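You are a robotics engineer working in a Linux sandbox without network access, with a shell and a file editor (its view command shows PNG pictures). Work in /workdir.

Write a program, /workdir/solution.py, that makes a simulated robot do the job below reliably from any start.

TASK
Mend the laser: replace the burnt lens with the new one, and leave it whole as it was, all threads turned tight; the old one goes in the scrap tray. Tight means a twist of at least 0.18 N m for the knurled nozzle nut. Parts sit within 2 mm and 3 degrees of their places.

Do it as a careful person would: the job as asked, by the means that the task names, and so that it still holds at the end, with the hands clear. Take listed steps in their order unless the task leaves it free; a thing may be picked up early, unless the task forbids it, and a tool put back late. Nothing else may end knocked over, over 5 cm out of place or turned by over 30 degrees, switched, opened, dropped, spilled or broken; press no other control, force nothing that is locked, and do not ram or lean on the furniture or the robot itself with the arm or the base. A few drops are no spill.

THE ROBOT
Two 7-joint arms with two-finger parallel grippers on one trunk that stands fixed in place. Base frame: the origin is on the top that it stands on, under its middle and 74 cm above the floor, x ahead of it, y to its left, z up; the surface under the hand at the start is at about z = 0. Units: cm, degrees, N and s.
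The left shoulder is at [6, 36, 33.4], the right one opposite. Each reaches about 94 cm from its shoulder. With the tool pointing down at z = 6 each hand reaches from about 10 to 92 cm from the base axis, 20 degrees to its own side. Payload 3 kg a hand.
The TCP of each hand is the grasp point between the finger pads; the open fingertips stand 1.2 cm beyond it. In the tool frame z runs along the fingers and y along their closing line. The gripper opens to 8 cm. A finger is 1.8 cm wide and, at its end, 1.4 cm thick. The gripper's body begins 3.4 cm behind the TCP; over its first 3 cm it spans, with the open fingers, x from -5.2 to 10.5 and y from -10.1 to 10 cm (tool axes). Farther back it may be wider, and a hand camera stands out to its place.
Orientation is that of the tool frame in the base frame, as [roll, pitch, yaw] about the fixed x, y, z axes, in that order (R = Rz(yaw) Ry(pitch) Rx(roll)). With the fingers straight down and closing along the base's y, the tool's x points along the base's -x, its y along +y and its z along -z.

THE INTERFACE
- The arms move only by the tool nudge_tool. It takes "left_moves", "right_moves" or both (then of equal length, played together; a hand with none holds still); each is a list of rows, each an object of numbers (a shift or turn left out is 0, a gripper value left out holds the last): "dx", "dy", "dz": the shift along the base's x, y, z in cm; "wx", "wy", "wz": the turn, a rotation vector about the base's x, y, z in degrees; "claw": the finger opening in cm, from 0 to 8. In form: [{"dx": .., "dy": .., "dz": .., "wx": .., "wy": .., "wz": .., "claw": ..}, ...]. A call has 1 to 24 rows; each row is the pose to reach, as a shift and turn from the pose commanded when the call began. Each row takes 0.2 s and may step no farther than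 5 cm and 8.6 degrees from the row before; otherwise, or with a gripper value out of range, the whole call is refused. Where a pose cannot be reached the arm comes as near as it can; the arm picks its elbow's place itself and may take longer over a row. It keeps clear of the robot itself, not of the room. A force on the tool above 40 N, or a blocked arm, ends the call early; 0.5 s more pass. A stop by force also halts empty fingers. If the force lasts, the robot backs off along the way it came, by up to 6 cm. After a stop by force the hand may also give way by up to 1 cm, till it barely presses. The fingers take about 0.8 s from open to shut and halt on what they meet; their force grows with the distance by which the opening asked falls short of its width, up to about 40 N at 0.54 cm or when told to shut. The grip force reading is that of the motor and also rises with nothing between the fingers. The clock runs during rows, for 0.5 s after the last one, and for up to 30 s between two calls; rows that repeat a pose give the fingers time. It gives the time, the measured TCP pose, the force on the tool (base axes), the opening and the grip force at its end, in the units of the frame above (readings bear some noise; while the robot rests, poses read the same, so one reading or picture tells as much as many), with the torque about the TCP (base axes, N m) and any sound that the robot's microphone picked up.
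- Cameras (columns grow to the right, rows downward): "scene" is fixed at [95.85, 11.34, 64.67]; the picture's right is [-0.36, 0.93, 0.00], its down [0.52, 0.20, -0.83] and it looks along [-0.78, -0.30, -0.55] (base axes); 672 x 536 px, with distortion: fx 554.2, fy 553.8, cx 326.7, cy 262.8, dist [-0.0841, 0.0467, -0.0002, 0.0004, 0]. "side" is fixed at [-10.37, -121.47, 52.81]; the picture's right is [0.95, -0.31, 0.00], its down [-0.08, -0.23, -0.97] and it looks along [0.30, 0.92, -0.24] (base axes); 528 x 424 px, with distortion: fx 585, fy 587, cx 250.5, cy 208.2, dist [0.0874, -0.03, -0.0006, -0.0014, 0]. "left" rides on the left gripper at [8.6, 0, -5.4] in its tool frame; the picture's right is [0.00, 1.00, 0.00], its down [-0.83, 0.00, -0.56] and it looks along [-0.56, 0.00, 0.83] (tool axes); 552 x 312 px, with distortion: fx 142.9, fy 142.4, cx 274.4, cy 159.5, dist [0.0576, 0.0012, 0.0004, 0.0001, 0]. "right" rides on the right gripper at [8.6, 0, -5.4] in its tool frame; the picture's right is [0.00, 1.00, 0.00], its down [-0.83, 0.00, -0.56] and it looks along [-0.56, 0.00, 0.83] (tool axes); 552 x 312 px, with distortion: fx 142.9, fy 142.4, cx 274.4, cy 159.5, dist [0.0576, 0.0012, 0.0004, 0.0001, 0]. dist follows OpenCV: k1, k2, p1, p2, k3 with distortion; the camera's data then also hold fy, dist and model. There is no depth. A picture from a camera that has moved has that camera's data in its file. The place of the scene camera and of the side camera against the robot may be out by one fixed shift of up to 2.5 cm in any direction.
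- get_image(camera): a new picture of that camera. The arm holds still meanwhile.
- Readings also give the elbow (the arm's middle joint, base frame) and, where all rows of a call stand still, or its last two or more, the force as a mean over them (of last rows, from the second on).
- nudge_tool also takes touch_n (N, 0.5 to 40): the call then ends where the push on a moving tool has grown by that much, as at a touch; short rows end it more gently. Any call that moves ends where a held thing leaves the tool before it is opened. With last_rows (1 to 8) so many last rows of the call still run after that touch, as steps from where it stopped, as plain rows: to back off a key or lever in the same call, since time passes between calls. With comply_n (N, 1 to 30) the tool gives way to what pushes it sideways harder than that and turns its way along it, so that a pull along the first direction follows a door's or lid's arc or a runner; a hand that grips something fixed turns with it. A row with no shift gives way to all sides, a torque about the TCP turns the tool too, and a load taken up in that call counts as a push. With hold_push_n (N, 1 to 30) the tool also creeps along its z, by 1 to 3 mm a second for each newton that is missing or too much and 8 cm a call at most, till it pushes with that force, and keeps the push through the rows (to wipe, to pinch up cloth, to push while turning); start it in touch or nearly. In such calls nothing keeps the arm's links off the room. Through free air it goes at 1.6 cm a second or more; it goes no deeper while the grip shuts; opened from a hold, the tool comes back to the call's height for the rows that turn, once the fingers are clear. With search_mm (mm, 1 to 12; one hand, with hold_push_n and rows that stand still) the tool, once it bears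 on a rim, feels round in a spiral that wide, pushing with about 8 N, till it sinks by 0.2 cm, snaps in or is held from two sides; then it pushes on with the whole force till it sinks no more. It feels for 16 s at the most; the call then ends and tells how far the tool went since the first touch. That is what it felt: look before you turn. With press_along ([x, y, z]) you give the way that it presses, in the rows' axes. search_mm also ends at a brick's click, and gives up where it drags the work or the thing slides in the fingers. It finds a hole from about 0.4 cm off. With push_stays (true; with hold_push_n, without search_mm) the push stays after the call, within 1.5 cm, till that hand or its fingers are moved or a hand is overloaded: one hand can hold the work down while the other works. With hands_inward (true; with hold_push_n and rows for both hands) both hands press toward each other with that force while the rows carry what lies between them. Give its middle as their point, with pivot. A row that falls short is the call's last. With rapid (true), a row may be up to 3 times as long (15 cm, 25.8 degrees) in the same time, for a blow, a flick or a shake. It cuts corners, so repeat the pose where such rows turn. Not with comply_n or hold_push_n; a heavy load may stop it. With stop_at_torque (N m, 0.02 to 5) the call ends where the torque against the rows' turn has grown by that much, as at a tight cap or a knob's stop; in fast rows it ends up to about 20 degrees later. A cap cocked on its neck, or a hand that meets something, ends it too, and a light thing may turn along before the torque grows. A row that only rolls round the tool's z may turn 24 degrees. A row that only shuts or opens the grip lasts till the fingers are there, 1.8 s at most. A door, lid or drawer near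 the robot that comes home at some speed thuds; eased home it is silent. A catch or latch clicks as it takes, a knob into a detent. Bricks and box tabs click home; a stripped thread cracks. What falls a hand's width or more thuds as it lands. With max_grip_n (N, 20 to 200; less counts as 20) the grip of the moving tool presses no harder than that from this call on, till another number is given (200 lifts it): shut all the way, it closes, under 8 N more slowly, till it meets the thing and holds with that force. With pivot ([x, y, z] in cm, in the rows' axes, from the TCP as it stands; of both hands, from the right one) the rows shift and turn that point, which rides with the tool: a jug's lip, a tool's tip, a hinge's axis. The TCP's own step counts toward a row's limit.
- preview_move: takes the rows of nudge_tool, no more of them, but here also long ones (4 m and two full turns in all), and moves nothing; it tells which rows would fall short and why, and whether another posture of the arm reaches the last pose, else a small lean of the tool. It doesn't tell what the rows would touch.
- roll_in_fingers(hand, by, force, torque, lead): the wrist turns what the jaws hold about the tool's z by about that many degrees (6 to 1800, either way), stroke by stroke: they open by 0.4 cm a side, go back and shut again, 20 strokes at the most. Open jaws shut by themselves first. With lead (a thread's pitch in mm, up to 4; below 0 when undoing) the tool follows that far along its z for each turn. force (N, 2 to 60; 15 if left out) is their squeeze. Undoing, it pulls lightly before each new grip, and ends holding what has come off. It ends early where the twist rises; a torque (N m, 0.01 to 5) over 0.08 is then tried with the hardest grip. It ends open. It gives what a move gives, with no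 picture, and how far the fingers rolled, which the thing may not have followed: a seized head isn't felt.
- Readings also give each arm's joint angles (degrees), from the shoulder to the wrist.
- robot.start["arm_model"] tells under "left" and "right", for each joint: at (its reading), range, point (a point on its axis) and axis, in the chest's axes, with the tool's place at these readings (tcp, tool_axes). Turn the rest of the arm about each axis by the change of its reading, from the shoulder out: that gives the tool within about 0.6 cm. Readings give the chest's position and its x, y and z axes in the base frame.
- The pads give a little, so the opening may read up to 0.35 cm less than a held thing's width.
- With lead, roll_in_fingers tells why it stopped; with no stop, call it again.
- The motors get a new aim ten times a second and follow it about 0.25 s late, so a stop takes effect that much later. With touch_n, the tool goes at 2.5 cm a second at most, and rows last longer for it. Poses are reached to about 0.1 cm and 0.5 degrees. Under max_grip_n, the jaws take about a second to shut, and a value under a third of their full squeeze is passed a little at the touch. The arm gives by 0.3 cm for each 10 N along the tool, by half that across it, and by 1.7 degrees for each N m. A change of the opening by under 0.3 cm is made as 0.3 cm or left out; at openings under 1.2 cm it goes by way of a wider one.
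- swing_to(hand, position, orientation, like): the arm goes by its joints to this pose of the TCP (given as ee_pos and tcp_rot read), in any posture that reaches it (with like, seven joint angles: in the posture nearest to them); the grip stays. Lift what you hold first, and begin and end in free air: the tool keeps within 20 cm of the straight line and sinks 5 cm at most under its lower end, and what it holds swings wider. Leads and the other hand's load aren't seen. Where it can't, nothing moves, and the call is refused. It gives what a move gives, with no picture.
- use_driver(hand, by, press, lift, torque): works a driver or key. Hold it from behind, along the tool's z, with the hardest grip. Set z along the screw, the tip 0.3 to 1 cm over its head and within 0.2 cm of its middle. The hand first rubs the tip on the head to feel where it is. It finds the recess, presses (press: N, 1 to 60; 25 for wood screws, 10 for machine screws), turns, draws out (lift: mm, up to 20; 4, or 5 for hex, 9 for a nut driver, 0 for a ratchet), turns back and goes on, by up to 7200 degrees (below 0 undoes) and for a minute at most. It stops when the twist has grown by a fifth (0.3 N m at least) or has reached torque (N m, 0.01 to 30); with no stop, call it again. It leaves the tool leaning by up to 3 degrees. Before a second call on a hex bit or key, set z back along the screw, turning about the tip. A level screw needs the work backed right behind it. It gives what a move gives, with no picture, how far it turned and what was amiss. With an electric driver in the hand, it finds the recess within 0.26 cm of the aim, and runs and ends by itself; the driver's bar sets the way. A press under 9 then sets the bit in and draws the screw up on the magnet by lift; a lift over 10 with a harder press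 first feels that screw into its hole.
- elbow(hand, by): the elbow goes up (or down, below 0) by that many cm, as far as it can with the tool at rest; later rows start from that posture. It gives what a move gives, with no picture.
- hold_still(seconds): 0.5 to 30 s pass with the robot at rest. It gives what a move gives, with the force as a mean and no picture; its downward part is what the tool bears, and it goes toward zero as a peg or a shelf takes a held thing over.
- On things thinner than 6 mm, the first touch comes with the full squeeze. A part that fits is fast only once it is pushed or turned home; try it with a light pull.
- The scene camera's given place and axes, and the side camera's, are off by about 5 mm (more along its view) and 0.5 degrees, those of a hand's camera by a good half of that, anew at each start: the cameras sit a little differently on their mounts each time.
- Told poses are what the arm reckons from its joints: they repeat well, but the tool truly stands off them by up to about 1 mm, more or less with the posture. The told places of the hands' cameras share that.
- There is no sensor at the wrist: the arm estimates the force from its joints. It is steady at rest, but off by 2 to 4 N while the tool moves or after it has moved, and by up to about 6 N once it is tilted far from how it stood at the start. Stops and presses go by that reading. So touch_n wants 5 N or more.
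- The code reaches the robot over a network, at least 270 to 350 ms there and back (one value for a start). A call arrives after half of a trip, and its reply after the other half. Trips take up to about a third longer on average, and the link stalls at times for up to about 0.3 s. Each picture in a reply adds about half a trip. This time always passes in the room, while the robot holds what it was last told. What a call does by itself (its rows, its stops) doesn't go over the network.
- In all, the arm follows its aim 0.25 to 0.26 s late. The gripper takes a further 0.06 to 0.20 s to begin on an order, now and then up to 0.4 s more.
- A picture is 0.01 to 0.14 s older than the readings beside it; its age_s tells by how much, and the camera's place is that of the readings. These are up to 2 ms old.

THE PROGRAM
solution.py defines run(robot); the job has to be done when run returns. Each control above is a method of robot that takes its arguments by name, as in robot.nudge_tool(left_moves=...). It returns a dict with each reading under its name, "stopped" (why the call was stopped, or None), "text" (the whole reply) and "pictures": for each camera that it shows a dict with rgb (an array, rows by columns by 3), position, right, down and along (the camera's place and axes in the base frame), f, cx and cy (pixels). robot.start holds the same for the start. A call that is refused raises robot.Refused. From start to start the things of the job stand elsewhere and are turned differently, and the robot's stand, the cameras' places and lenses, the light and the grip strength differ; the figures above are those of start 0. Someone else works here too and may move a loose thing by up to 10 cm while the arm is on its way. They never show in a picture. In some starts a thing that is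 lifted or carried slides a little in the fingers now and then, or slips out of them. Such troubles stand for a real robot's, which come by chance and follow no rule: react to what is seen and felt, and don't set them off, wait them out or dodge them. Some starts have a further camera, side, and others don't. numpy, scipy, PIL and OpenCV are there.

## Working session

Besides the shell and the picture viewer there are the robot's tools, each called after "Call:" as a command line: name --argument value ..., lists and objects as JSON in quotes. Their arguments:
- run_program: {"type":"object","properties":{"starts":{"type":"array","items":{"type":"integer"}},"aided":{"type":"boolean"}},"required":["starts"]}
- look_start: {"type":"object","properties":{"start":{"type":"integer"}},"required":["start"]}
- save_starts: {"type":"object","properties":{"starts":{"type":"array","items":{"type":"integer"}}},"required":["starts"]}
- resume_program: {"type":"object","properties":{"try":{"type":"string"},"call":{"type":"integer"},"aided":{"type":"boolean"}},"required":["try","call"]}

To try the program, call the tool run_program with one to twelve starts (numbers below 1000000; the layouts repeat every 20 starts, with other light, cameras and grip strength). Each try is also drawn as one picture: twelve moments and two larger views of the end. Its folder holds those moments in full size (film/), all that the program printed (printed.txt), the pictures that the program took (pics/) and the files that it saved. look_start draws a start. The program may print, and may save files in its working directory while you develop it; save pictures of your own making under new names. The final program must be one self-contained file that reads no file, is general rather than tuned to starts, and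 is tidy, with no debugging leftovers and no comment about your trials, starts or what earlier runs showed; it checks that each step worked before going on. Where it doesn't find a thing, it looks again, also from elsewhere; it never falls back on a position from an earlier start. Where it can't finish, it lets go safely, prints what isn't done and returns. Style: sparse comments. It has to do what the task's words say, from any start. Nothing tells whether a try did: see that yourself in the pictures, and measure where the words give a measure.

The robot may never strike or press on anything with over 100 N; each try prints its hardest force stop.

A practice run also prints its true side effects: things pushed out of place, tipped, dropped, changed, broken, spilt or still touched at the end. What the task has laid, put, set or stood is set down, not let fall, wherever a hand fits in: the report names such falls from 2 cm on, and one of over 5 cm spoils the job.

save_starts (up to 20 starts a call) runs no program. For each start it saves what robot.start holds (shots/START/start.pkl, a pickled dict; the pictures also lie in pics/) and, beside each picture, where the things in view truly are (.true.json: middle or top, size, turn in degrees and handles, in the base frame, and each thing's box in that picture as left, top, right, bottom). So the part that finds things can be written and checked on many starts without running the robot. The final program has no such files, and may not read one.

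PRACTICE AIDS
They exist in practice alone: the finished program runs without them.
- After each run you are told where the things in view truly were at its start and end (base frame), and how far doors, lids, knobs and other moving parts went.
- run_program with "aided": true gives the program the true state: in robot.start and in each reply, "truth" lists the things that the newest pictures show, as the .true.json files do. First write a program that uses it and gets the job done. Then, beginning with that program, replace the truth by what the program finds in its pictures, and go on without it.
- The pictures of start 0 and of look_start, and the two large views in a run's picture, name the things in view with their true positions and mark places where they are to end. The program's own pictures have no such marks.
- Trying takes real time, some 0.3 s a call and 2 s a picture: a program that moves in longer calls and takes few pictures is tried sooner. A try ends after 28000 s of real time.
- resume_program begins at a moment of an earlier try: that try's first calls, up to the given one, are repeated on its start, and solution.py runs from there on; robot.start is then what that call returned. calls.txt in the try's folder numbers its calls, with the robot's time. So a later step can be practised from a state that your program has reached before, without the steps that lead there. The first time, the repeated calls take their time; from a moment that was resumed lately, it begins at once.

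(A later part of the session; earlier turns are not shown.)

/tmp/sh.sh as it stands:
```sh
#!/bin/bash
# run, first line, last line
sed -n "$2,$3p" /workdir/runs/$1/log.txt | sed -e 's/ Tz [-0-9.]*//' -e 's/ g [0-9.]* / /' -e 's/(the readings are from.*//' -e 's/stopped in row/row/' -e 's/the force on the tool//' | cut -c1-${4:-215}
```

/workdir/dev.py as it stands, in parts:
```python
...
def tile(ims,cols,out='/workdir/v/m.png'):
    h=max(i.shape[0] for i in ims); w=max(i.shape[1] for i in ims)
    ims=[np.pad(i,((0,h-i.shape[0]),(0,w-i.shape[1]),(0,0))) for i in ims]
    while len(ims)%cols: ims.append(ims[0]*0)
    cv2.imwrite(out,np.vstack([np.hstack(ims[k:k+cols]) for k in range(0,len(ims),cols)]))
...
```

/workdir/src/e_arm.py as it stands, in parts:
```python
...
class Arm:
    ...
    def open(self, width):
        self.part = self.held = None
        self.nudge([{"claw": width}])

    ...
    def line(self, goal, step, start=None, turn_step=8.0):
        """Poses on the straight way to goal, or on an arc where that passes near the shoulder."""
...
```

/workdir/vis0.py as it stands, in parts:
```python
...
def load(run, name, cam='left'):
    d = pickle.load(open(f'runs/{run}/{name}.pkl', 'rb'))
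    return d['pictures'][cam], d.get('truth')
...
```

```bash
cd /workdir; /tmp/sh.sh 020_start0 194 212; echo; /tmp/sh.sh 020_start18 146 160; echo; /tmp/sh.sh 020_start9 92 152
```

```text
[409|166]    l lower<set_down<park [24.04  6.01  1.54] yaw 80.3 tilt 0.1 F [0.1, -1.1, -0.9] w 2.46 q1,3,7 136 -57 80 el [-7 14 54] row 12 (left hand):  changed by as much as was asked 
[410|167]    l open<set_down<park [24.04  6.01  1.54] yaw 80.3 tilt 0.2 F [0.6, -1.3, -1.7] w 4.06 q1,3,7 136 -57 80 el [-7 14 54]  
[412|168]    l move<set_down<park [23.99  6.01  6.02] yaw 80.3 tilt 0.1 F [1.8, 0.0, -0.7] w 4.06 q1,3,7 145 -69 88 el [-6 18 58]  
[412|169] look 24 look<follow<park lag [-0.02 -0.01  0.03]
[412|169] -> follow nozzle nut True [24.01  6.08  0.  ] [([23.9, 5.9, 0.8], -54.0, 0), ([17.8, -10.2, 0.8], -28.0, 0)]
[412|169] == transfer gas nozzle
[415|170]    l open<spread<approach_fitted [23.99  6.01  6.01] yaw 80.3 tilt 0.1 F [1.8, 0.0, -0.8] w 4.36 q1,3,7 145 -69 88 el [-6 18 58]  
[417|171]    l move<travel<approach_fitted [24.01  6.   12.09] yaw 80.2 tilt 0.2 F [0.2, -1.1, -0.5] w 4.36 q1,3,7 164 -90 88 el [-18  20  48]  ['left hand out of reach, approached as far as the arm can: row 2 (row 
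[418|172]    l move<travel<approach_fitted [24.03  5.96 12.25] yaw 80.2 tilt 0.3 F [0.4, -1.0, -0.7] w 4.36 q1,3,7 164 -90 88 el [-19  20  47]  ["left hand out of reach, approached as far as the arm can: row 1 (row 
[418|172] !! the left hand was held up on its way; trying again
[418|172] == recover gas nozzle
[419|173]    l open<recover<transfer [24.03  5.96 12.25] yaw 80.2 tilt 0.3 F [0.4, -1.0, -0.8] w 4.36 q1,3,7 164 -90 88 el [-19  20  47]  
[420|174]    l recover<transfer<run [24.12  5.88 12.4 ] yaw 80.2 tilt 0.3 F [0.6, -1.4, -0.6] w 4.36 q1,3,7 163 -90 88 el [-19  20  46]  ["left hand out of reach, approached as far as the arm can: row 1 (row 1: the 
[420|174] == hunt gas nozzle
[421|175]    l move<rise_to<overviews [24.12  5.89 12.39] yaw 80.2 tilt 0.3 F [0.6, -1.4, -0.7] w 4.36 q1,3,7 163 -90 88 el [-19  20  46]  ["left hand out of reach, approached as far as the arm can: row 1 (row 1: th
[423|176]    l move<rise_to<overviews [24.12  5.89 12.39] yaw 80.2 tilt 0.3 F [0.6, -1.5, -0.7] w 4.36 q1,3,7 163 -90 88 el [-19  20  46]  ["left hand out of reach, approached as far as the arm can: row 1 (row 1: th
[423|176] !! the left hand was held up on its way; trying again
[423|176] == recover gas nozzle
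[424|177]    l open<recover<transfer [24.12  5.88 12.39] yaw 80.2 tilt 0.3 F [0.6, -1.5, -0.6] w 4.36 q1,3,7 163 -90 88 el [-19  20  46]  

[290|127]    l move<set_down<park [27.97  4.04  3.54] yaw -89.8 tilt 0.3 F [0.0, -0.3, 0.4] w 5.11 q1,3,7 94 -29 -70 el [ 9 18 60]  
[293|128]    l lower<set_down<park [27.93  4.    1.99] yaw -89.7 tilt 0.3 F [-0.5, -1.5, 2.3] w 5.11 q1,3,7 90 -24 -74 el [ 9 16 59] row 13 (left hand):  changed by as much as was asked 
[295|129]    l open<set_down<park [27.93  4.    1.99] yaw -89.7 tilt 0.3 F [-0.3, -1.9, 1.5] w 6.71 q1,3,7 90 -24 -74 el [ 9 16 59]  
[297|130]    l move<set_down<park [28.04  4.04  6.45] yaw -89.8 tilt 0.3 F [-0.6, -1.2, -0.7] w 6.71 q1,3,7 102 -38 -61 el [ 8 21 62]  
[297|131] look 14 look<follow<park lag [-0.02 -0.02  0.01]
[297|131] -> follow pressure ring True [27.92  3.9  -0.  ] [([28.0, 3.9, 0.9], -90.0, 0)]
[299|132]    l move<rise_to<use [27.97  4.05 17.02] yaw -89.7 tilt 0.5 F [-0.3, -1.2, -0.5] w 6.71 q1,3,7 107 -56 -17 el [14 38 65]  
[301|133]    l move<rise_to<use [31.84 -1.55 31.99] yaw -89.8 tilt 0.4 F [-0.1, -0.6, 0.0] w 6.71 q1,3,7 108 -50 -19 el [14 41 64]  
[304|134]    l move<use<scrap [36.02  3.37 35.71] yaw -75.9 tilt 0.7 F [0.1, -0.8, -0.6] w 6.71 q1,3,7 93 -42 -13 el [12 44 64] row 4 (left hand): the arm was blocked (forearm on something outside) ['the left forear
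[305|135]    l move<use<scrap [37.06  4.67 36.66] yaw -72.3 tilt 0.8 F [-0.1, -1.1, -1.0] w 6.71 q1,3,7 87 -37 -13 el [10 44 65] row 2 (left hand): the arm was blocked (forearm on something outside) ['the left forea
[305|135] !! Stopped: the left hand was held up on its way. Not done: put the burnt lens in the scrap tray; fit the new lens; fit the pressure ring; fit the gas nozzle; fit the nozzle nut; fit the nozzle nut; check 
[307|136]    l open<let_go<run [37.05  4.67 36.66] yaw -72.3 tilt 0.8 F [-0.2, -1.1, -0.9] w 7.41 q1,3,7 87 -37 -13 el [10 44 65]  ['hardest press of base, trunk or arm so far: 44 N']
[308|137]    l let_go<run<<module> [37.05  4.67 36.66] yaw -72.3 tilt 0.8 F [-0.1, -1.1, -0.9] w 7.41 q1,3,7 87 -37 -13 el [10 44 65]  ['hardest press of base, trunk or arm so far: 44 N']

[199|80]    l regrip<unscrew<take_out [26.08 -0.49 11.91] yaw 109.1 tilt 0.4 F [3.6, 0.4, -0.1] w 2.46 q1,3,7 21 40 -185 el [12 28 64]  
[202|81]    l stroke<unscrew<take_out [26.06 -0.5  12.01] yaw 34.2 tilt 0.2 F [3.3, 1.5, -0.5] w 2.46 q1,3,7 38 23 97 el [11 28 64]  
[206|82]    l regrip<unscrew<take_out [26.1  -0.53 11.78] yaw 109.0 tilt 0.3 F [3.3, 0.0, -0.3] w 2.52 q1,3,7 18 42 -184 el [12 28 64]  
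[210|83]    l stroke<unscrew<take_out [25.99 -0.55 11.91] yaw 34.4 tilt 0.2 F [0.1, -0.9, -0.8] w 2.52 q1,3,7 37 23 98 el [11 28 65]  
[212|84]    l pulls_free<unscrew<take_out [25.97 -0.54 12.92] yaw 34.3 tilt 0.3 F [-0.2, -0.1, -1.1] w 2.52 q1,3,7 37 24 96 el [10 28 65]  
[214|85]    l move<take_out<transfer [25.97 -0.51 14.65] yaw 34.3 tilt 0.3 F [1.3, -0.5, -1.4] w 2.52 q1,3,7 38 24 94 el [ 9 29 65]  
[214|86]    preview l [35.97  9.99  1.48] yaw 14 tilt 0 True
[214|86] -> plan_spot nozzle nut True cpu 0.3
[216|87]    l move<travel<park [33.71  7.5  11.33] yaw 18.7 tilt 0.2 F [0.6, -0.9, 0.3] w 0.0 q1,3,7 30 16 65 el [13 30 65] row 5 (left hand): the held thing left the tool ['heard: thud']
[216|87] !! the nozzle nut slipped; trying again
[216|87] == recover nozzle nut
[218|88]    l open<recover<transfer [33.71  7.5  11.31] yaw 18.7 tilt 0.1 F [0.0, -0.8, 0.1] w 3.19 q1,3,7 30 16 66 el [13 30 65]  
[219|89]    l recover<transfer<run [33.73  7.57 15.32] yaw 18.7 tilt 0.1 F [1.5, -0.2, -0.2] w 3.19 q1,3,7 30 16 62 el [ 9 32 66]  
[219|89] == hunt nozzle nut
[221|90]    l move<rise_to<overviews [37.41  3.73 30.01] yaw 18.7 tilt 0.1 F [0.4, -0.2, -1.3] w 3.19 q1,3,7 30 16 61 el [ 4 34 66]  
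[221|91]    preview l [37.36  3.74 30.  ] yaw -1 tilt 0 True
[223|92]    l move<overviews<hunt [37.4   3.73 29.99] yaw -0.8 tilt 0.1 F [0.6, -0.6, -1.0] w 3.19 q1,3,7 32 14 42 el [ 5 35 66]  
[223|93] look 12 look<overviews<hunt lag [0.   0.01 0.01]
[226|94]    l roll<overviews<hunt [37.35  3.72 30.07] yaw 178.8 tilt 0.1 F [1.0, -0.5, -0.2] w 3.19 q1,3,7 51 -4 -134 el [ 6 36 66]  
[226|95] look 13 look<overviews<hunt lag [-0.01 -0.03  0.01]
[226|96]    preview l [36.5   5.75  9.6 ] yaw 150 tilt 0 True
[232|97]    l move<travel<close_views [36.72  5.25 14.84] yaw -23.9 tilt 0.3 F [0.9, -1.2, 0.2] w 3.19 q1,3,7 37 8 22 el [12 30 65]  
[235|98]    l move<travel<close_views [36.49  5.8   9.58] yaw 30.5 tilt 0.1 F [-0.1, -1.5, -0.6] w 3.19 q1,3,7 44 0 76 el [15 27 63]  
[235|99] look 14 look<close_views<examine lag [-0.01  0.   -0.04]
[237|100]    l roll<close_views<examine [36.53  5.84  9.53] yaw -89.6 tilt 0.1 F [0.7, -0.8, 0.3] w 3.19 q1,3,7 26 17 -39 el [16 28 63]  
[237|101] look 15 look<close_views<examine lag [ 0.01 -0.06 -0.  ]
[240|102]    l roll<close_views<examine [36.54  5.79  9.56] yaw 150.1 tilt 0.2 F [0.9, -0.3, 0.1] w 3.19 q1,3,7 6 36 -152 el [18 30 63]  
[240|103] look 16 look<close_views<examine lag [-0.08 -0.07 -0.04]
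[240|103]    lying [47.    5.17  1.1 ] -> [46.54  5.61  1.1 ] tilt 44 support 0.41
[240|103]    lying [46.5   9.75  1.1 ] -> [46.19  9.56  1.1 ] tilt 44 support 0.37
[240|103] -> examine nozzle nut False [33.71  7.5   0.  ] [([66.3, 56.3, 1.1], 124.0, 44), ([13.9, -10.0, 0.8], 18.0, 0)]
[240|104]    preview l [32.08 56.08  8.1 ] yaw -127 tilt 0 True
[245|105]    l move<travel<close_views [36.46  5.75 23.11] yaw 150.6 tilt 0.1 F [0.7, -0.7, -1.1] w 3.19 q1,3,7 8 38 -174 el [ 4 31 66]  
[250|106]    l move<travel<close_views [43.98 32.97 23.03] yaw -52.2 tilt 0.2 F [0.5, -0.8, -0.9] w 3.19 q1,3,7 -31 38 -64 el [ 2 28 65]  
[255|107]    l move<travel<close_views [34.59 53.59 23.07] yaw 93.6 tilt 1.5 F [1.5, -3.0, 0.9] w 3.19 q1,3,7 -71 44 39 el [ 7 20 62] row 20 (left hand):  passed its limit at 44 N 
[256|108]    l move<travel<close_views [34.51 53.55 23.11] yaw 96.9 tilt 2.1 F [1.1, -1.4, 0.1] w 3.19 q1,3,7 -72 45 42 el [ 7 20 62] row 3 (left hand):  passed its limit at 40 N 
[256|108] !! the left hand was held up on its way; trying again
[256|108] == recover nozzle nut
[257|109]    l open<recover<transfer [34.51 53.53 23.12] yaw 97.0 tilt 1.9 F [0.7, -1.7, 0.0] w 3.19 q1,3,7 -72 45 42 el [ 7 20 62]  
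[259|110]    l recover<transfer<run [34.48 53.51 27.04] yaw 97.0 tilt 1.8 F [0.6, -0.8, 0.0] w 3.19 q1,3,7 -71 41 42 el [ 5 18 61]  
[259|110] == hunt nozzle nut
[260|111]    l move<rise_to<overviews [34.93 53.52 27.15] yaw 97.0 tilt 1.8 F [0.7, -0.4, 0.5] w 3.19 q1,3,7 -71 41 43 el [ 6 18 61] row 2 (left hand):  passed its limit at 40 N 
[261|112]    l move<rise_to<overviews [35.31 53.5  27.17] yaw 97.0 tilt 1.9 F [0.0, -0.6, 0.1] w 3.19 q1,3,7 -71 41 43 el [ 6 18 61] row 2 (left hand):  passed its limit at 40 N 
[261|112] !! the left hand was held up on its way; trying again
[261|112] == recover nozzle nut
[262|113]    l open<recover<transfer [35.31 53.5  27.17] yaw 97.0 tilt 1.8 F [-0.1, -0.7, 0.2] w 3.19 q1,3,7 -71 41 43 el [ 6 18 61]  
[264|114]    l recover<transfer<run [35.29 53.51 31.2 ] yaw 97.0 tilt 1.8 F [1.8, -0.5, -1.4] w 3.19 q1,3,7 -70 38 44 el [ 5 17 60]  
[264|114] == hunt nozzle nut
[264|115]    preview l [37.36  3.74 30.  ] yaw -1 tilt 0 True
[268|116]    l move<overviews<hunt [37.41  3.72 30.  ] yaw -0.6 tilt 0.2 F [1.5, -1.7, -0.4] w 3.19 q1,3,7 -25 65 17 el [-6 22 61]  
[270|117]    l lift_elbow<overviews<hunt [37.41  3.75 29.96] yaw -0.5 tilt 0.2 F [1.7, 0.6, -0.3] w 3.19 q1,3,7 2 42 33 el [ 1 31 65]  ['left hand out of reach, approached as far as the arm can: row 1']
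[270|118] look 17 look<overviews<hunt lag [-0.02  0.02 -0.01]
[273|119]    l roll<overviews<hunt [37.37  3.74 30.  ] yaw 178.9 tilt 0.2 F [0.9, -0.2, -1.4] w 3.19 q1,3,7 30 16 -139 el [ 4 34 66]  
[273|120] look 18 look<overviews<hunt lag [-0.02 -0.04  0.01]
[273|121]    preview l [32.1 55.9  8.1] yaw -128 tilt 0 True
[279|122]    l move<travel<close_views [44.41 35.41 20.27] yaw -21.9 tilt 0.2 F [0.9, -0.9, 0.4] w 3.19 q1,3,7 -11 12 -25 el [ 5 34 66]  
[283|123]    l move<travel<close_views [34.46 53.57 13.29] yaw 95.6 tilt 2.1 F [1.3, -2.5, -0.5] w 3.19 q1,3,7 -43 13 64 el [ 8 36 66] row 17 (left hand):  passed its limit at 50 N 
[284|124]    l move<travel<close_views [34.11 53.62 13.02] yaw 99.1 tilt 3.2 F [0.0, -0.6, -0.5] w 3.19 q1,3,7 -45 15 69 el [ 8 35 66] row 3 (left hand):  passed its limit at 42 N 
[284|124] !! the left hand was held up on its way; trying again
[284|124] == recover nozzle nut
[285|125]    l open<recover<transfer [34.23 53.54 13.04] yaw 99.3 tilt 2.6 F [0.6, -0.9, -0.3] w 3.19 q1,3,7 -44 14 68 el [ 8 36 66]  
```

```bash
cd /workdir; cat ik.py | head -60; cat > /tmp/q1.py <<'EOF'
import pickle,sys,numpy as np
np.set_printoptions(precision=0,suppress=True,linewidth=200)
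def calls(run):
    f=open(f'/workdir/runs/{run}/calls.pkl','rb'); out=[]
    while True:
        try: out.append(pickle.load(f))
        except EOFError: return out
if __name__=='__main__':
    import cv2
    runs=sys.argv[1:]; H=130; img=np.full((H*len(runs),1400,3),255,np.uint8)
    for r,run in enumerate(runs):
        C=[c for c in calls(run) if c[0]=='left']; y0=r*H+H//2
        cv2.line(img,(0,y0),(1400,y0),(200,200,200)); cv2.line(img,(0,r*H),(1400,r*H),(0,0,0))
        for f,col in ((lambda c:c[5][2]*0.5,(0,0,255)),(lambda c:c[5][1],(0,160,0)),(lambda c:(c[6][1]-36)*2,(255,0,0))):
            cv2.polylines(img,[np.array([(4*i,y0-f(c)) for i,c in enumerate(C)]).astype(np.int32)],False,col)
        cv2.putText(img,run+' max el y %.0f'%max(c[6][1] for c in C),(5,r*H+14),0,0.45,(0,0,0))
    cv2.imwrite('/workdir/v/m.png',img)
EOF
python3 /tmp/q1.py $(cd runs; ls -d 020_*)
```

```text
import numpy as np,pickle
from scipy.spatial.transform import Rotation as Rot
from scipy.optimize import least_squares
from lib0 import down
d=pickle.load(open('shots/0/start.pkl','rb'))
def fk(side,q):
    m=d['arm_model'][side]; p=np.array(m['tcp']); A=np.array(m['tool_axes']).T
    for i in range(6,-1,-1):
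        R=Rot.from_rotvec(np.array(m['axis'][i])*(q[i]-m['at'][i]),degrees=True).as_matrix()
        c=np.array(m['point'][i]); p=c+R@(p-c); A=R@A
    return p+[0,0,33.4],A
def ik(side,p,R,q0=None):
    m=d['arm_model'][side]; rg=np.array(m['range'])
    def f(q):
        P,A=fk(side,q); return np.r_[P-p,Rot.from_matrix(A@R.as_matrix().T).as_rotvec()*20,(q[2])*0.0005]
    r=least_squares(f,m['at'],bounds=(rg[:,0],rg[:,1]))
    return r.x.round(0),np.abs(r.fun[:6]).max().round(2)
if __name__=='__main__':
  for z in (2,8,16,25):
    print(z,[(r,)+tuple(ik('left',np.array([6+r,36,z]),down(-90))[0][[1,3,5]])+(ik('left',np.array([6+r,36,z]),down(-90))[1],) for r in (20,24,27,29,31,75,80)])
```

View /workdir/v/m.png

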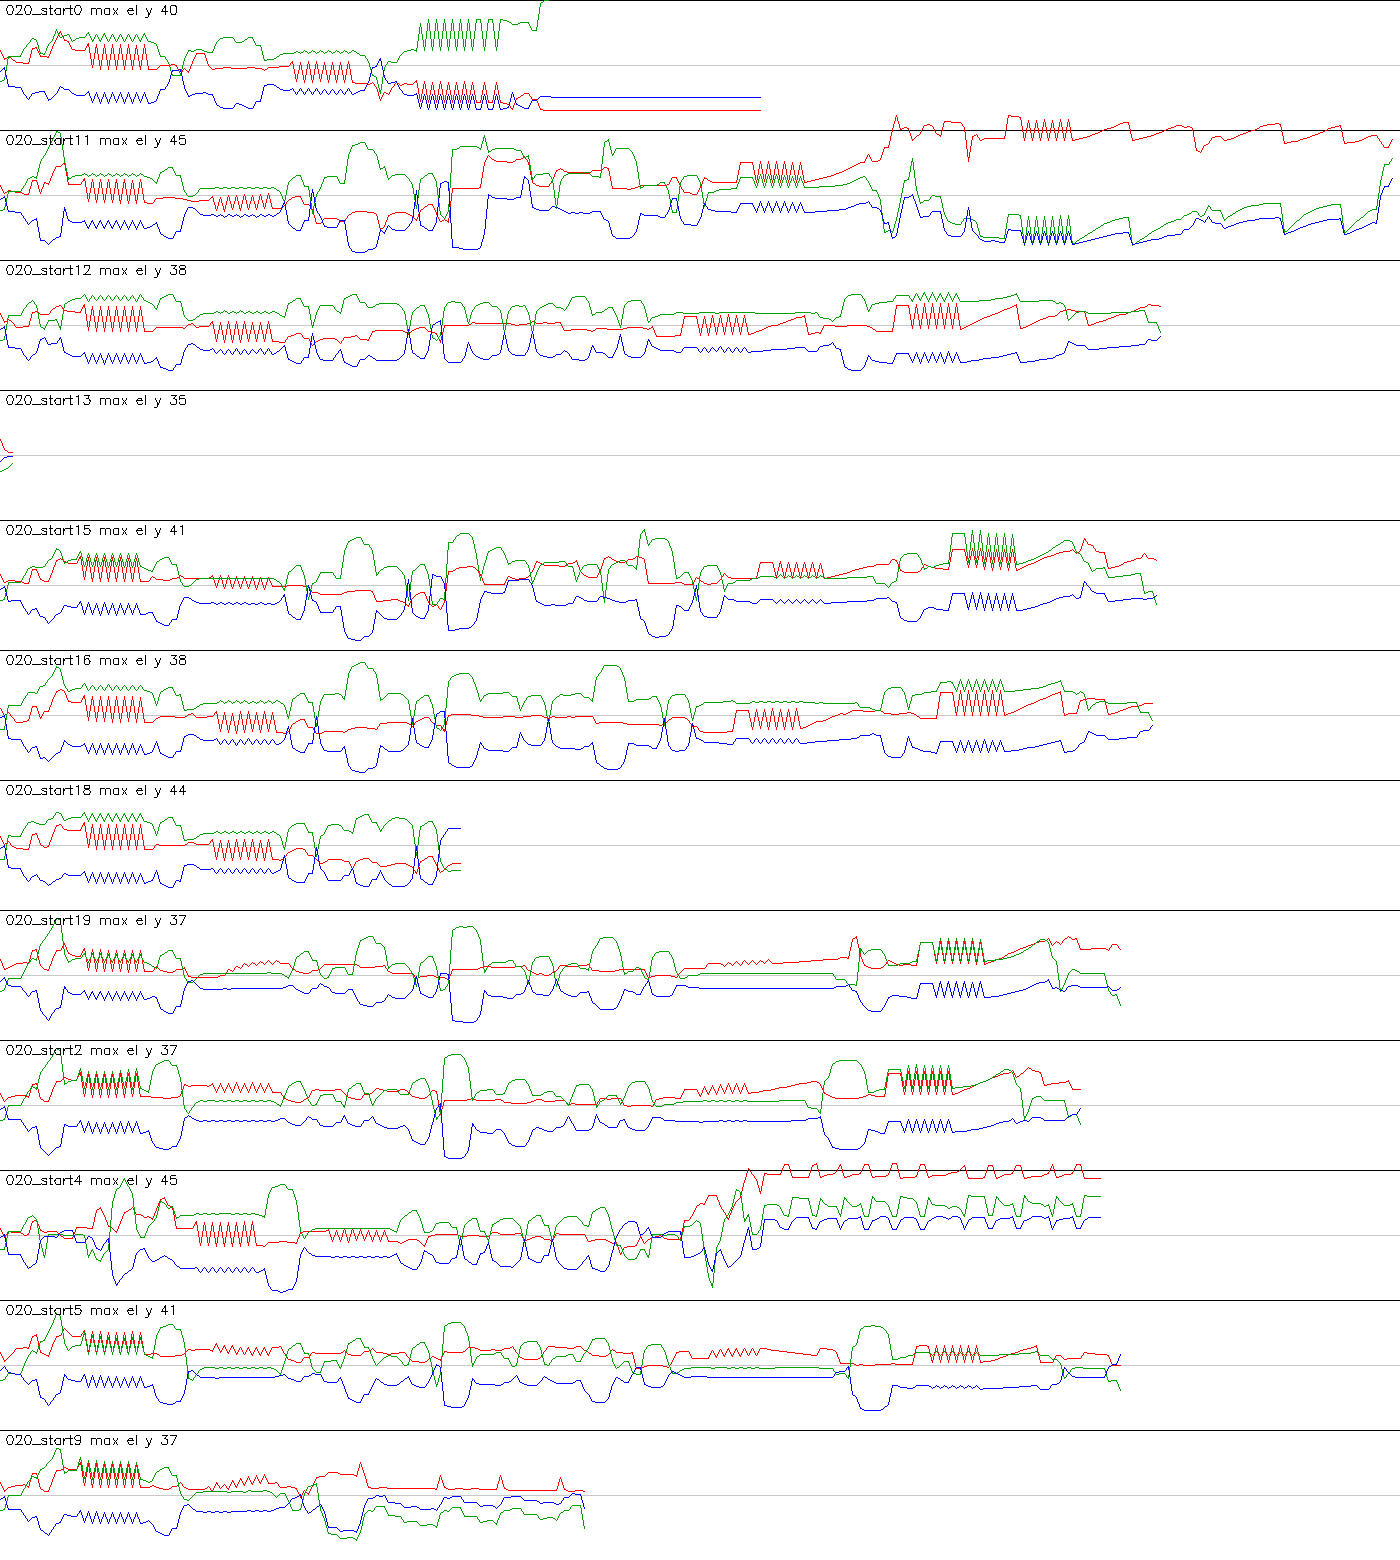

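```bash
cd /workdir; cat > /tmp/w1.py <<'EOF'
exec(open('/workdir/dev.py').read())
ims=[]
for s in (9,18,4,0,13,7):
    d=pickle.load(open(f'/workdir/shots/{s}/start.pkl','rb'))
    ims.append(cv2.resize(d['pictures']['scene']['rgb'][...,::-1],(552,440)))
tile(ims,3)
EOF
python3 /tmp/w1.py
```

```text
(no output)
```

View /workdir/v/m.png

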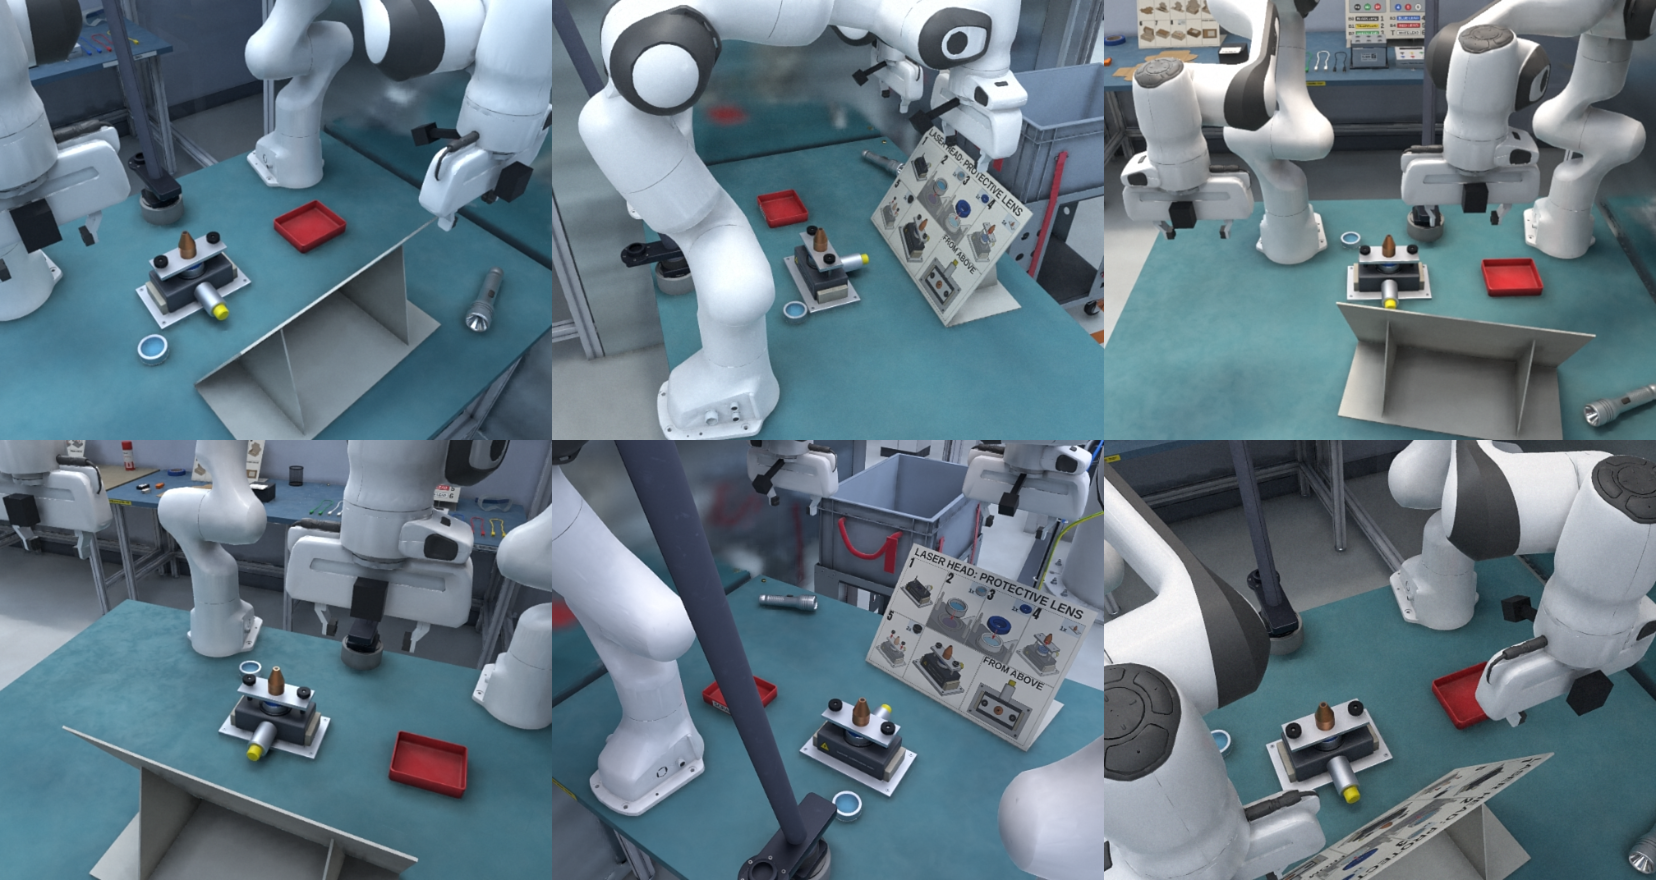

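```bash
cd /workdir; ls; wc -l src/*; cat build.sh ed.py; cat src/a_head.py
```

```text
build.sh
dev.py
e1.py
e2.py
e3.py
e4.py
e5.py
e6.py
e7.py
e8.py
ed.py
ik.py
lib0.py
mont.py
pics
runs
shots
solution.py
src
start0
t1.py
t2.py
tab.py
v
vis0.py
x1.py
x2.py
x3.py
x4.py
   89 src/a_head.py
  141 src/b_shapes.py
  239 src/c_vision.py
   54 src/d_room.py
  228 src/e_arm.py
  698 src/f_job.py
   73 src/z_debug.py
 1522 total
#!/bin/bash
cd /workdir
if [ "$1" = final ]; then cat src/[a-f]_*.py > solution.py; else cat src/[a-f]_*.py src/z_debug.py $1 > solution.py; fi
python3 -c "import ast;ast.parse(open('solution.py').read())" && python3 -c "import solution" && rm -f log.txt calls.pkl
def sub(f,a,b,c=1):
    f={'a':'src/a_head.py','b':'src/b_shapes.py','c':'src/c_vision.py','d':'src/d_room.py','e':'src/e_arm.py','f':'src/f_job.py','z':'src/z_debug.py'}.get(f,f)
    s=open(f).read(); assert s.count(a)>=1,(f,a)
    if c==1: assert s.count(a)==1,('many',f,a)
    open(f,'w').write(s.replace(a,b))
"""Replace the burnt lens of the laser head: take it apart, swap the lens, rebuild it, tighten it.

Lengths are in cm, angles in degrees; poses are 4x4 matrices in the base frame.
"""
from collections import namedtuple
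from itertools import chain, islice

import cv2
import numpy as np
from scipy import ndimage
from scipy.spatial.transform import Rotation

inv, norm = np.linalg.inv, np.linalg.norm

# The laser head, measured from the middle of its foot.
LENS_Z, RING_Z, PLATE_Z, NUT_Z = 6.0, 7.3, 9.0, 9.8
STUD_YS, STUD_TOP = (-5.5, 5.5), 11.2
PITCH, THREAD_DEPTH = 0.1, 0.63
TRAY_FLOOR = 0.4

ABOVE_NOZZLE = 11.85  # the lowest TCP at a nut that keeps the palm off the nozzle's tip
NUT_OPENING = 3.25  # any wider, and a finger brushes the nozzle as the wrist rolls
MIN_LEAN = -22  # any farther, and the hand's camera meets the table
TIGHT = 0.2  # N m

ALL_EDGES = "top bottom sides"


# ---------------------------------------------------------------- poses

def pose(xyz=(0, 0, 0), turn=(0, 0, 0)):
    T = np.eye(4)
    T[:3, :3] = Rotation.from_rotvec(turn, degrees=True).as_matrix()
    T[:3, 3] = xyz
    return T


def upright(xyz, yaw=0.0):
    return pose(xyz, (0, 0, yaw))


def tool_pose(xyz, yaw, lean=0.0):
    """Fingers down. At yaw 0 they close along y, with the camera on the -x side."""
    return upright(xyz, yaw) @ pose(turn=(0, 180 + lean, 0))


def raised(T, dz):
    return pose((0, 0, dz)) @ T


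def apply(T, points):
    return np.asarray(points, float) @ T[:3, :3].T + T[:3, 3]


def turn_between(A, B):
    return Rotation.from_matrix(B[:3, :3] @ A[:3, :3].T).as_rotvec(degrees=True)


def yaw_of(T):
    return np.degrees(np.arctan2(-T[0, 1], T[1, 1]))


def tilt_of(T):
    return np.degrees(np.arccos(np.clip(T[2, 2], -1, 1)))


def righting_lean(held):
    """The tool's lean at which a thing with this pose in the tool frame stands upright."""
    return np.degrees(np.arctan2(held[0, 2], -held[2, 2]))


def alike(A, B):
    return norm((A - B)[:3, 3]) < 3 and norm(turn_between(A, B)) < 11 + 14 * (abs(A[2, 2] - B[2, 2]) < 0.01)


def wrap(angle):
    return (angle + 180) % 360 - 180


def grid(xs, ys, zs):
    axes = np.meshgrid(xs, ys, zs, indexing="ij")
    return np.stack(axes, -1).reshape(-1, 3).astype(float)


def circle(r, z, n=16, y=0.0):
    a = np.arange(n) * 2 * np.pi / n
    return np.c_[r * np.cos(a), y + r * np.sin(a), np.full(n, z)]
```

```bash
cd /workdir; cat src/d_room.py src/e_arm.py
```

```text
# ---------------------------------------------------------------- free space

class Room:
    """Where the table is bare, and how far any point is from the things on it."""

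    CELL, FAR = 0.5, 3.0
    CORNER, SHAPE = np.array([-15.0, -65.0, 0.0]), (180, 260, 64)

    def __init__(self):
        self.bare = np.zeros(self.SHAPE[:2], bool)
        self.axes = [c + self.CELL * np.arange(n) for c, n in zip(self.CORNER, self.SHAPE)]
        self.leeway = self.distance = None

    def note(self, view):
        floor = grid(self.axes[0], self.axes[1], 0)
        table, seen = view.sample(view.colours["table"], floor)
        eye = view.frame()[:3, 3]
        steep = norm(floor[:, :2] - eye[:2], axis=1) < 2.2 * eye[2]
        self.bare |= ((table > 0.5) & seen & steep).reshape(self.bare.shape)

    def build(self, things, explained):
        """things are obstacles; whatever else hides the table, explained aside, is taken as a mound."""
        known = np.full(self.SHAPE, self.FAR, np.float32)
        covered = np.zeros(self.SHAPE[:2], bool)
        for (kind, T), in_the_way in [(t, True) for t in things] + [(t, False) for t in explained]:
            P = apply(T, skin(kind.solids))
            near = [np.nonzero((a > lo - self.FAR) & (a < hi + self.FAR))[0]
                    for a, lo, hi in zip(self.axes, P.min(0), P.max(0))]
            d = distance_to([(kind, T)], grid(*(a[i] for a, i in zip(self.axes, near))))
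            d = d.reshape([len(i) for i in near])
            covered[np.ix_(*near[:2])] |= (d < 0.2).any(2)
            if in_the_way:
                known[np.ix_(*near)] = np.minimum(known[np.ix_(*near)], d)
        spread = ndimage.distance_transform_edt
        level = self.bare | (spread(~covered) * self.CELL < 1.6)
        labels = ndimage.label(ndimage.binary_opening(level, iterations=2))[0]
        unknown = ndimage.binary_opening(labels != np.bincount(labels.ravel())[1:].argmax() + 1)
        self.leeway = (spread(~unknown) - spread(unknown)) * self.CELL
        s, z = self.leeway[..., None], self.axes[2]
        mounds = np.maximum(np.maximum(s, z - 27), (z - 2.5 + 1.8 * s) / np.hypot(1, 1.8))
        self.distance = np.minimum(known, mounds.astype(np.float32))

    def lookup(self, field, points):
        index = np.moveaxis((points - self.CORNER) / self.CELL, -1, 0)[:field.ndim]
        return ndimage.map_coordinates(field, index, order=1, mode="nearest")

    def clearance(self, points):
        """The least distance over the last axis of points."""
        return self.lookup(self.distance, points).min(-1)

    def deep_in_mound(self, points):
        return self.lookup(self.leeway, points) < -3.5


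# ---------------------------------------------------------------- arms

class Mishap(Exception):
    """A step went wrong in a way that another attempt may mend."""


class GiveUp(Exception):
    pass


class Arm:
    REST = {"left": (56, 28, 54), "right": (36, -56, 48)}
    STROKE, ROLL_STEP = 285.0, 23.9

    def __init__(self, robot, side, readings):
        self.robot, self.side, self.readings = robot, side, readings
        model = robot.start["arm_model"][side]
        self.base = np.array(model["point"][0][:2]) + robot.start["chest position"][:2]
        self.wrist_range = model["range"][6]
        self.wrist_sign = -np.sign(np.dot(model["axis"][6], model["tool_axes"][2]))
        self.bias, self.bias_samples, self.idle_torques = np.zeros(3), [], []
        self.camera = Camera(inv(self.tool) @ camera_pose(robot.start["pictures"][side]))
        self.part = self.held = self.width = self.stopped = None

    def reading(self, name):
        return self.readings[f"{self.side}_{name}"]

    @property
    def tool(self):
        turn = Rotation.from_euler("xyz", self.reading("tcp_rot"), degrees=True)
        return pose(self.bias + self.reading("ee_pos"), turn.as_rotvec(degrees=True))

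    @property
    def opening(self):
        return self.reading("grip_width")

    def holding(self):
        return self.part is not None and abs(self.opening - self.width) < 0.5

    def holds_squarely(self):
        """Whether the fingers close across the waist of the part, at right angles to its axis."""
        return abs(self.held[1, 2]) < 0.27 and abs(self.width - self.part.kind.width) < 0.35

    def holds_upright(self):
        return self.holds_squarely() and tilt_of(self.held) > 174 and norm(self.held[:2, 3]) < 0.5

    def call(self, name, **arguments):
        reply = getattr(self.robot, name)(**arguments)
        self.readings.update(reply)
        self.stopped = reply["stopped"]
        if self.part and not self.holding():
            raise Mishap(f"the {self.part.name} slipped")

    def nudge(self, rows, **options):
        self.call("nudge_tool", **{f"{self.side}_moves": rows}, **options)

    def look(self):
        picture = self.robot.get_image(camera=self.side)["pictures"][self.side]
        self.learn_bias(np.array(picture["position"]))
        return View(picture, self.camera, self.opening)

    def learn_bias(self, eye):
        """Split the camera's told place into its mount and a steady bias of the pose readings."""
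        self.bias_samples.append(np.c_[np.eye(3), self.tool[:3, :3], eye - self.reading("ee_pos")])
        rows = np.vstack(self.bias_samples + [0.1 * np.eye(3, 7)])
        x = np.linalg.lstsq(rows[:, :6], rows[:, 6], rcond=None)[0]
        self.bias, self.camera.mount[:3, 3] = x[:3], x[3:]

    def close(self):
        self.nudge([{"claw": 0}], max_grip_n=200)

    def open(self, width):
        self.part = self.held = None
        self.nudge([{"claw": width}])

    def spread(self, width):
        if abs(self.opening - width) > 0.3:
            self.open(width)

    def lift_elbow(self):
        """Bring a drooping elbow back over the line from the shoulder to the hand."""
        out = np.radians(self.bearing(self.tool[:3, 3]))
        if abs((self.reading("elbow")[:2] - self.base) @ (-np.sin(out), np.cos(out))) > 10:
            self.call("elbow", hand=self.side, by=30)

    def radius(self, points):
        return norm(np.asarray(points)[..., :2] - self.base, axis=-1)

    def bearing(self, point):
        return np.degrees(np.arctan2(point[1] - self.base[1], point[0] - self.base[0]))

    def within_reach(self, point):
        """The nearest point on the same bearing where the elbow stays ahead of the shoulder."""
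        least = np.interp(point[2], (8, 20, 30, 40), (32, 39, 45, 48))
        radius = self.radius(point)
        return np.r_[self.base + (point[:2] - self.base) * np.clip(radius, least, 70) / radius, point[2]]

    def wrist_turn(self, goal):
        """The turn about the vertical that leads to goal, and the wrist's room to spare there."""
        turn = wrap(yaw_of(goal) - yaw_of(self.tool)) + np.array([0, -360, 360])
        swing = wrap(self.bearing(goal[:3, 3]) - self.bearing(self.tool[:3, 3]))
        angle = self.reading("joint angles")[6] + self.wrist_sign * (turn - swing)
        spare = np.minimum(angle - self.wrist_range[0], self.wrist_range[1] - angle)
        return turn[spare.argmax()], spare.max()

    def line(self, goal, step, start=None, turn_step=8.0):
        """Poses on the straight way to goal, or on an arc where that passes near the shoulder."""
        start = self.tool if start is None else start
        yaw = wrap(yaw_of(goal) - yaw_of(start))
        if abs(yaw) > 10:
            yaw = self.wrist_turn(goal)[0] - self.wrist_turn(start)[0]
        rest = turn_between(start, upright((0, 0, 0), -yaw) @ goal)
        a, b = start[:3, 3], goal[:3, 3]
        way = np.linspace(a, b, 50)
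        radii = np.linspace(self.radius(a), self.radius(b), 50)
        if self.radius(way).min() < min(radii.min() - 0.5, 35):
            angles = np.radians(np.linspace(self.bearing(a), self.bearing(b), 50))
            way[:, :2] = self.base + radii[:, None] * np.c_[np.cos(angles), np.sin(angles)]
        length = 49 * norm(np.diff(way, axis=0), axis=1).max()
        n = int(max(length / step, (abs(yaw) + norm(rest)) / turn_step)) + 1
        poses = []
        for f in np.arange(1, n + 1) / n:
            T = upright((0, 0, 0), f * yaw) @ pose(turn=f * rest) @ start
            T[:3, 3] = [np.interp(49 * f, range(50), c) for c in way.T]
            poses.append(T)
        return poses

    @staticmethod
    def rows(start, poses):
        rows, last = [], np.zeros(3)
        for T in poses:
            turn = turn_between(start, T)
            other_way = turn * (1 - 360 / max(norm(turn), 1e-6))
            last = min(turn, other_way, key=lambda t: norm(t - last))
            values = np.r_[T[:3, 3] - start[:3, 3], last].tolist()
            rows.append(dict(zip(("dx", "dy", "dz", "wx", "wy", "wz"), values)))
        return rows

    def can_follow(self, waypoints):
        poses = [self.tool]
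        for T in waypoints:
            poses += self.line(T, 15, poses[-1], 60)
        reply = self.robot.preview_move(**{f"{self.side}_moves": self.rows(poses[0], poses[1:25])})
        return "fall short" not in reply["text"]

    def slide(self, goal, step=4.0, **options):
        """Go straight toward goal, as far as nothing stops the hand."""
        poses = [self.tool] + self.line(goal, step) + [goal] * (1 + (step > 1))
        for i in range(0, len(poses) - 1, 20):
            self.nudge(self.rows(poses[i], poses[i + 1:i + 21]), **options)
            if self.stopped:
                return

    def miss(self, goal):
        return norm(goal[:3, 3] - self.tool[:3, 3]) + 0.1 * norm(turn_between(self.tool, goal))

    def move(self, goal, step=4.0, **options):
        for _ in range(2):
            self.slide(goal, step, **options)
            if self.miss(goal) < 0.5:
                return
        raise Mishap(f"the {self.side} hand was held up on its way")

    def rise_to(self, height):
        """Go up, and outward where the elbow would otherwise swing back."""
        for level in (17, height):
            goal = raised(self.tool, level - self.tool[2, 3])
            if level == height:
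                goal[:3, 3] = self.within_reach(goal[:3, 3]) if self.radius(goal[:3, 3]) < 40 else goal[:3, 3]
            if self.tool[2, 3] < level - 2:
                self.move(goal)

    def settle(self, goal, within=0.04):
        for _ in range(4):
            self.slide(goal, 0.5)
            error = self.tool[:3, 3] - goal[:3, 3]
            if norm(error[:2]) < within and norm(turn_between(self.tool, goal)) < 0.5:
                return

    def lower(self, goal, force=6.0, beyond=0.25):
        """Go down gently until something carries the load; gives the height left above goal."""
        for push in (force, force + 3):
            self.slide(raised(goal, -beyond), 0.15, touch_n=push)
            gap = self.tool[2, 3] - goal[2, 3]
            if gap < 0.12:
                break
        return gap

    def feel_in(self, goal, within_mm):
        self.nudge([{"dz": 0}] * 3, hold_push_n=8, search_mm=within_mm, press_along=[0, 0, -1])
        return self.tool[2, 3] - goal[2, 3]

    @staticmethod
    def roll_rows(angle, rise=0.0, step=ROLL_STEP):
        n = int(abs(angle) / step) + 1
        return [{"wz": float(angle * k / n), "dz": float(rise * k / n)} for k in range(1, n + 1)]

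    def roll(self, angle):
        self.nudge(self.roll_rows(angle))

    def wind_up_angle(self, way):
        """The roll to where a whole stroke (way 1: anticlockwise from above) can begin."""
        centred = self.wrist_sign * (np.mean(self.wrist_range) - self.reading("joint angles")[6])
        return centred - way * self.STROKE / 2

    def stroke(self, angle, step=ROLL_STEP, **options):
        """Turn a gripped nut along its thread."""
        self.nudge(self.roll_rows(angle, PITCH * angle / 360, step), **options)

    def twist(self):
        """The torque against a clockwise turn, over what the wrist lately read at ease."""
        return self.reading("wrist_torque")[2] - np.mean(self.idle_torques[-4:])

    def regrip(self, way, height):
        """Let go of the nut, wind the wrist up and take the nut again at this height."""
        rows = self.roll_rows(self.wind_up_angle(way), height - self.tool[2, 3])
        self.part = self.held = None
        self.nudge([{"claw": NUT_OPENING}] + rows + [{**rows[-1], "claw": 0}], max_grip_n=200)
        if abs(self.opening - NUT.width) > 0.4:
            raise Mishap("the fingers missed the nut")
        self.idle_torques.append(self.reading("wrist_torque")[2])

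    def pulls_free(self, distance):
        start = self.tool
        self.slide(raised(start, distance), 0.15, touch_n=7)
        return self.tool[2, 3] - start[2, 3] > 0.75 * distance
```

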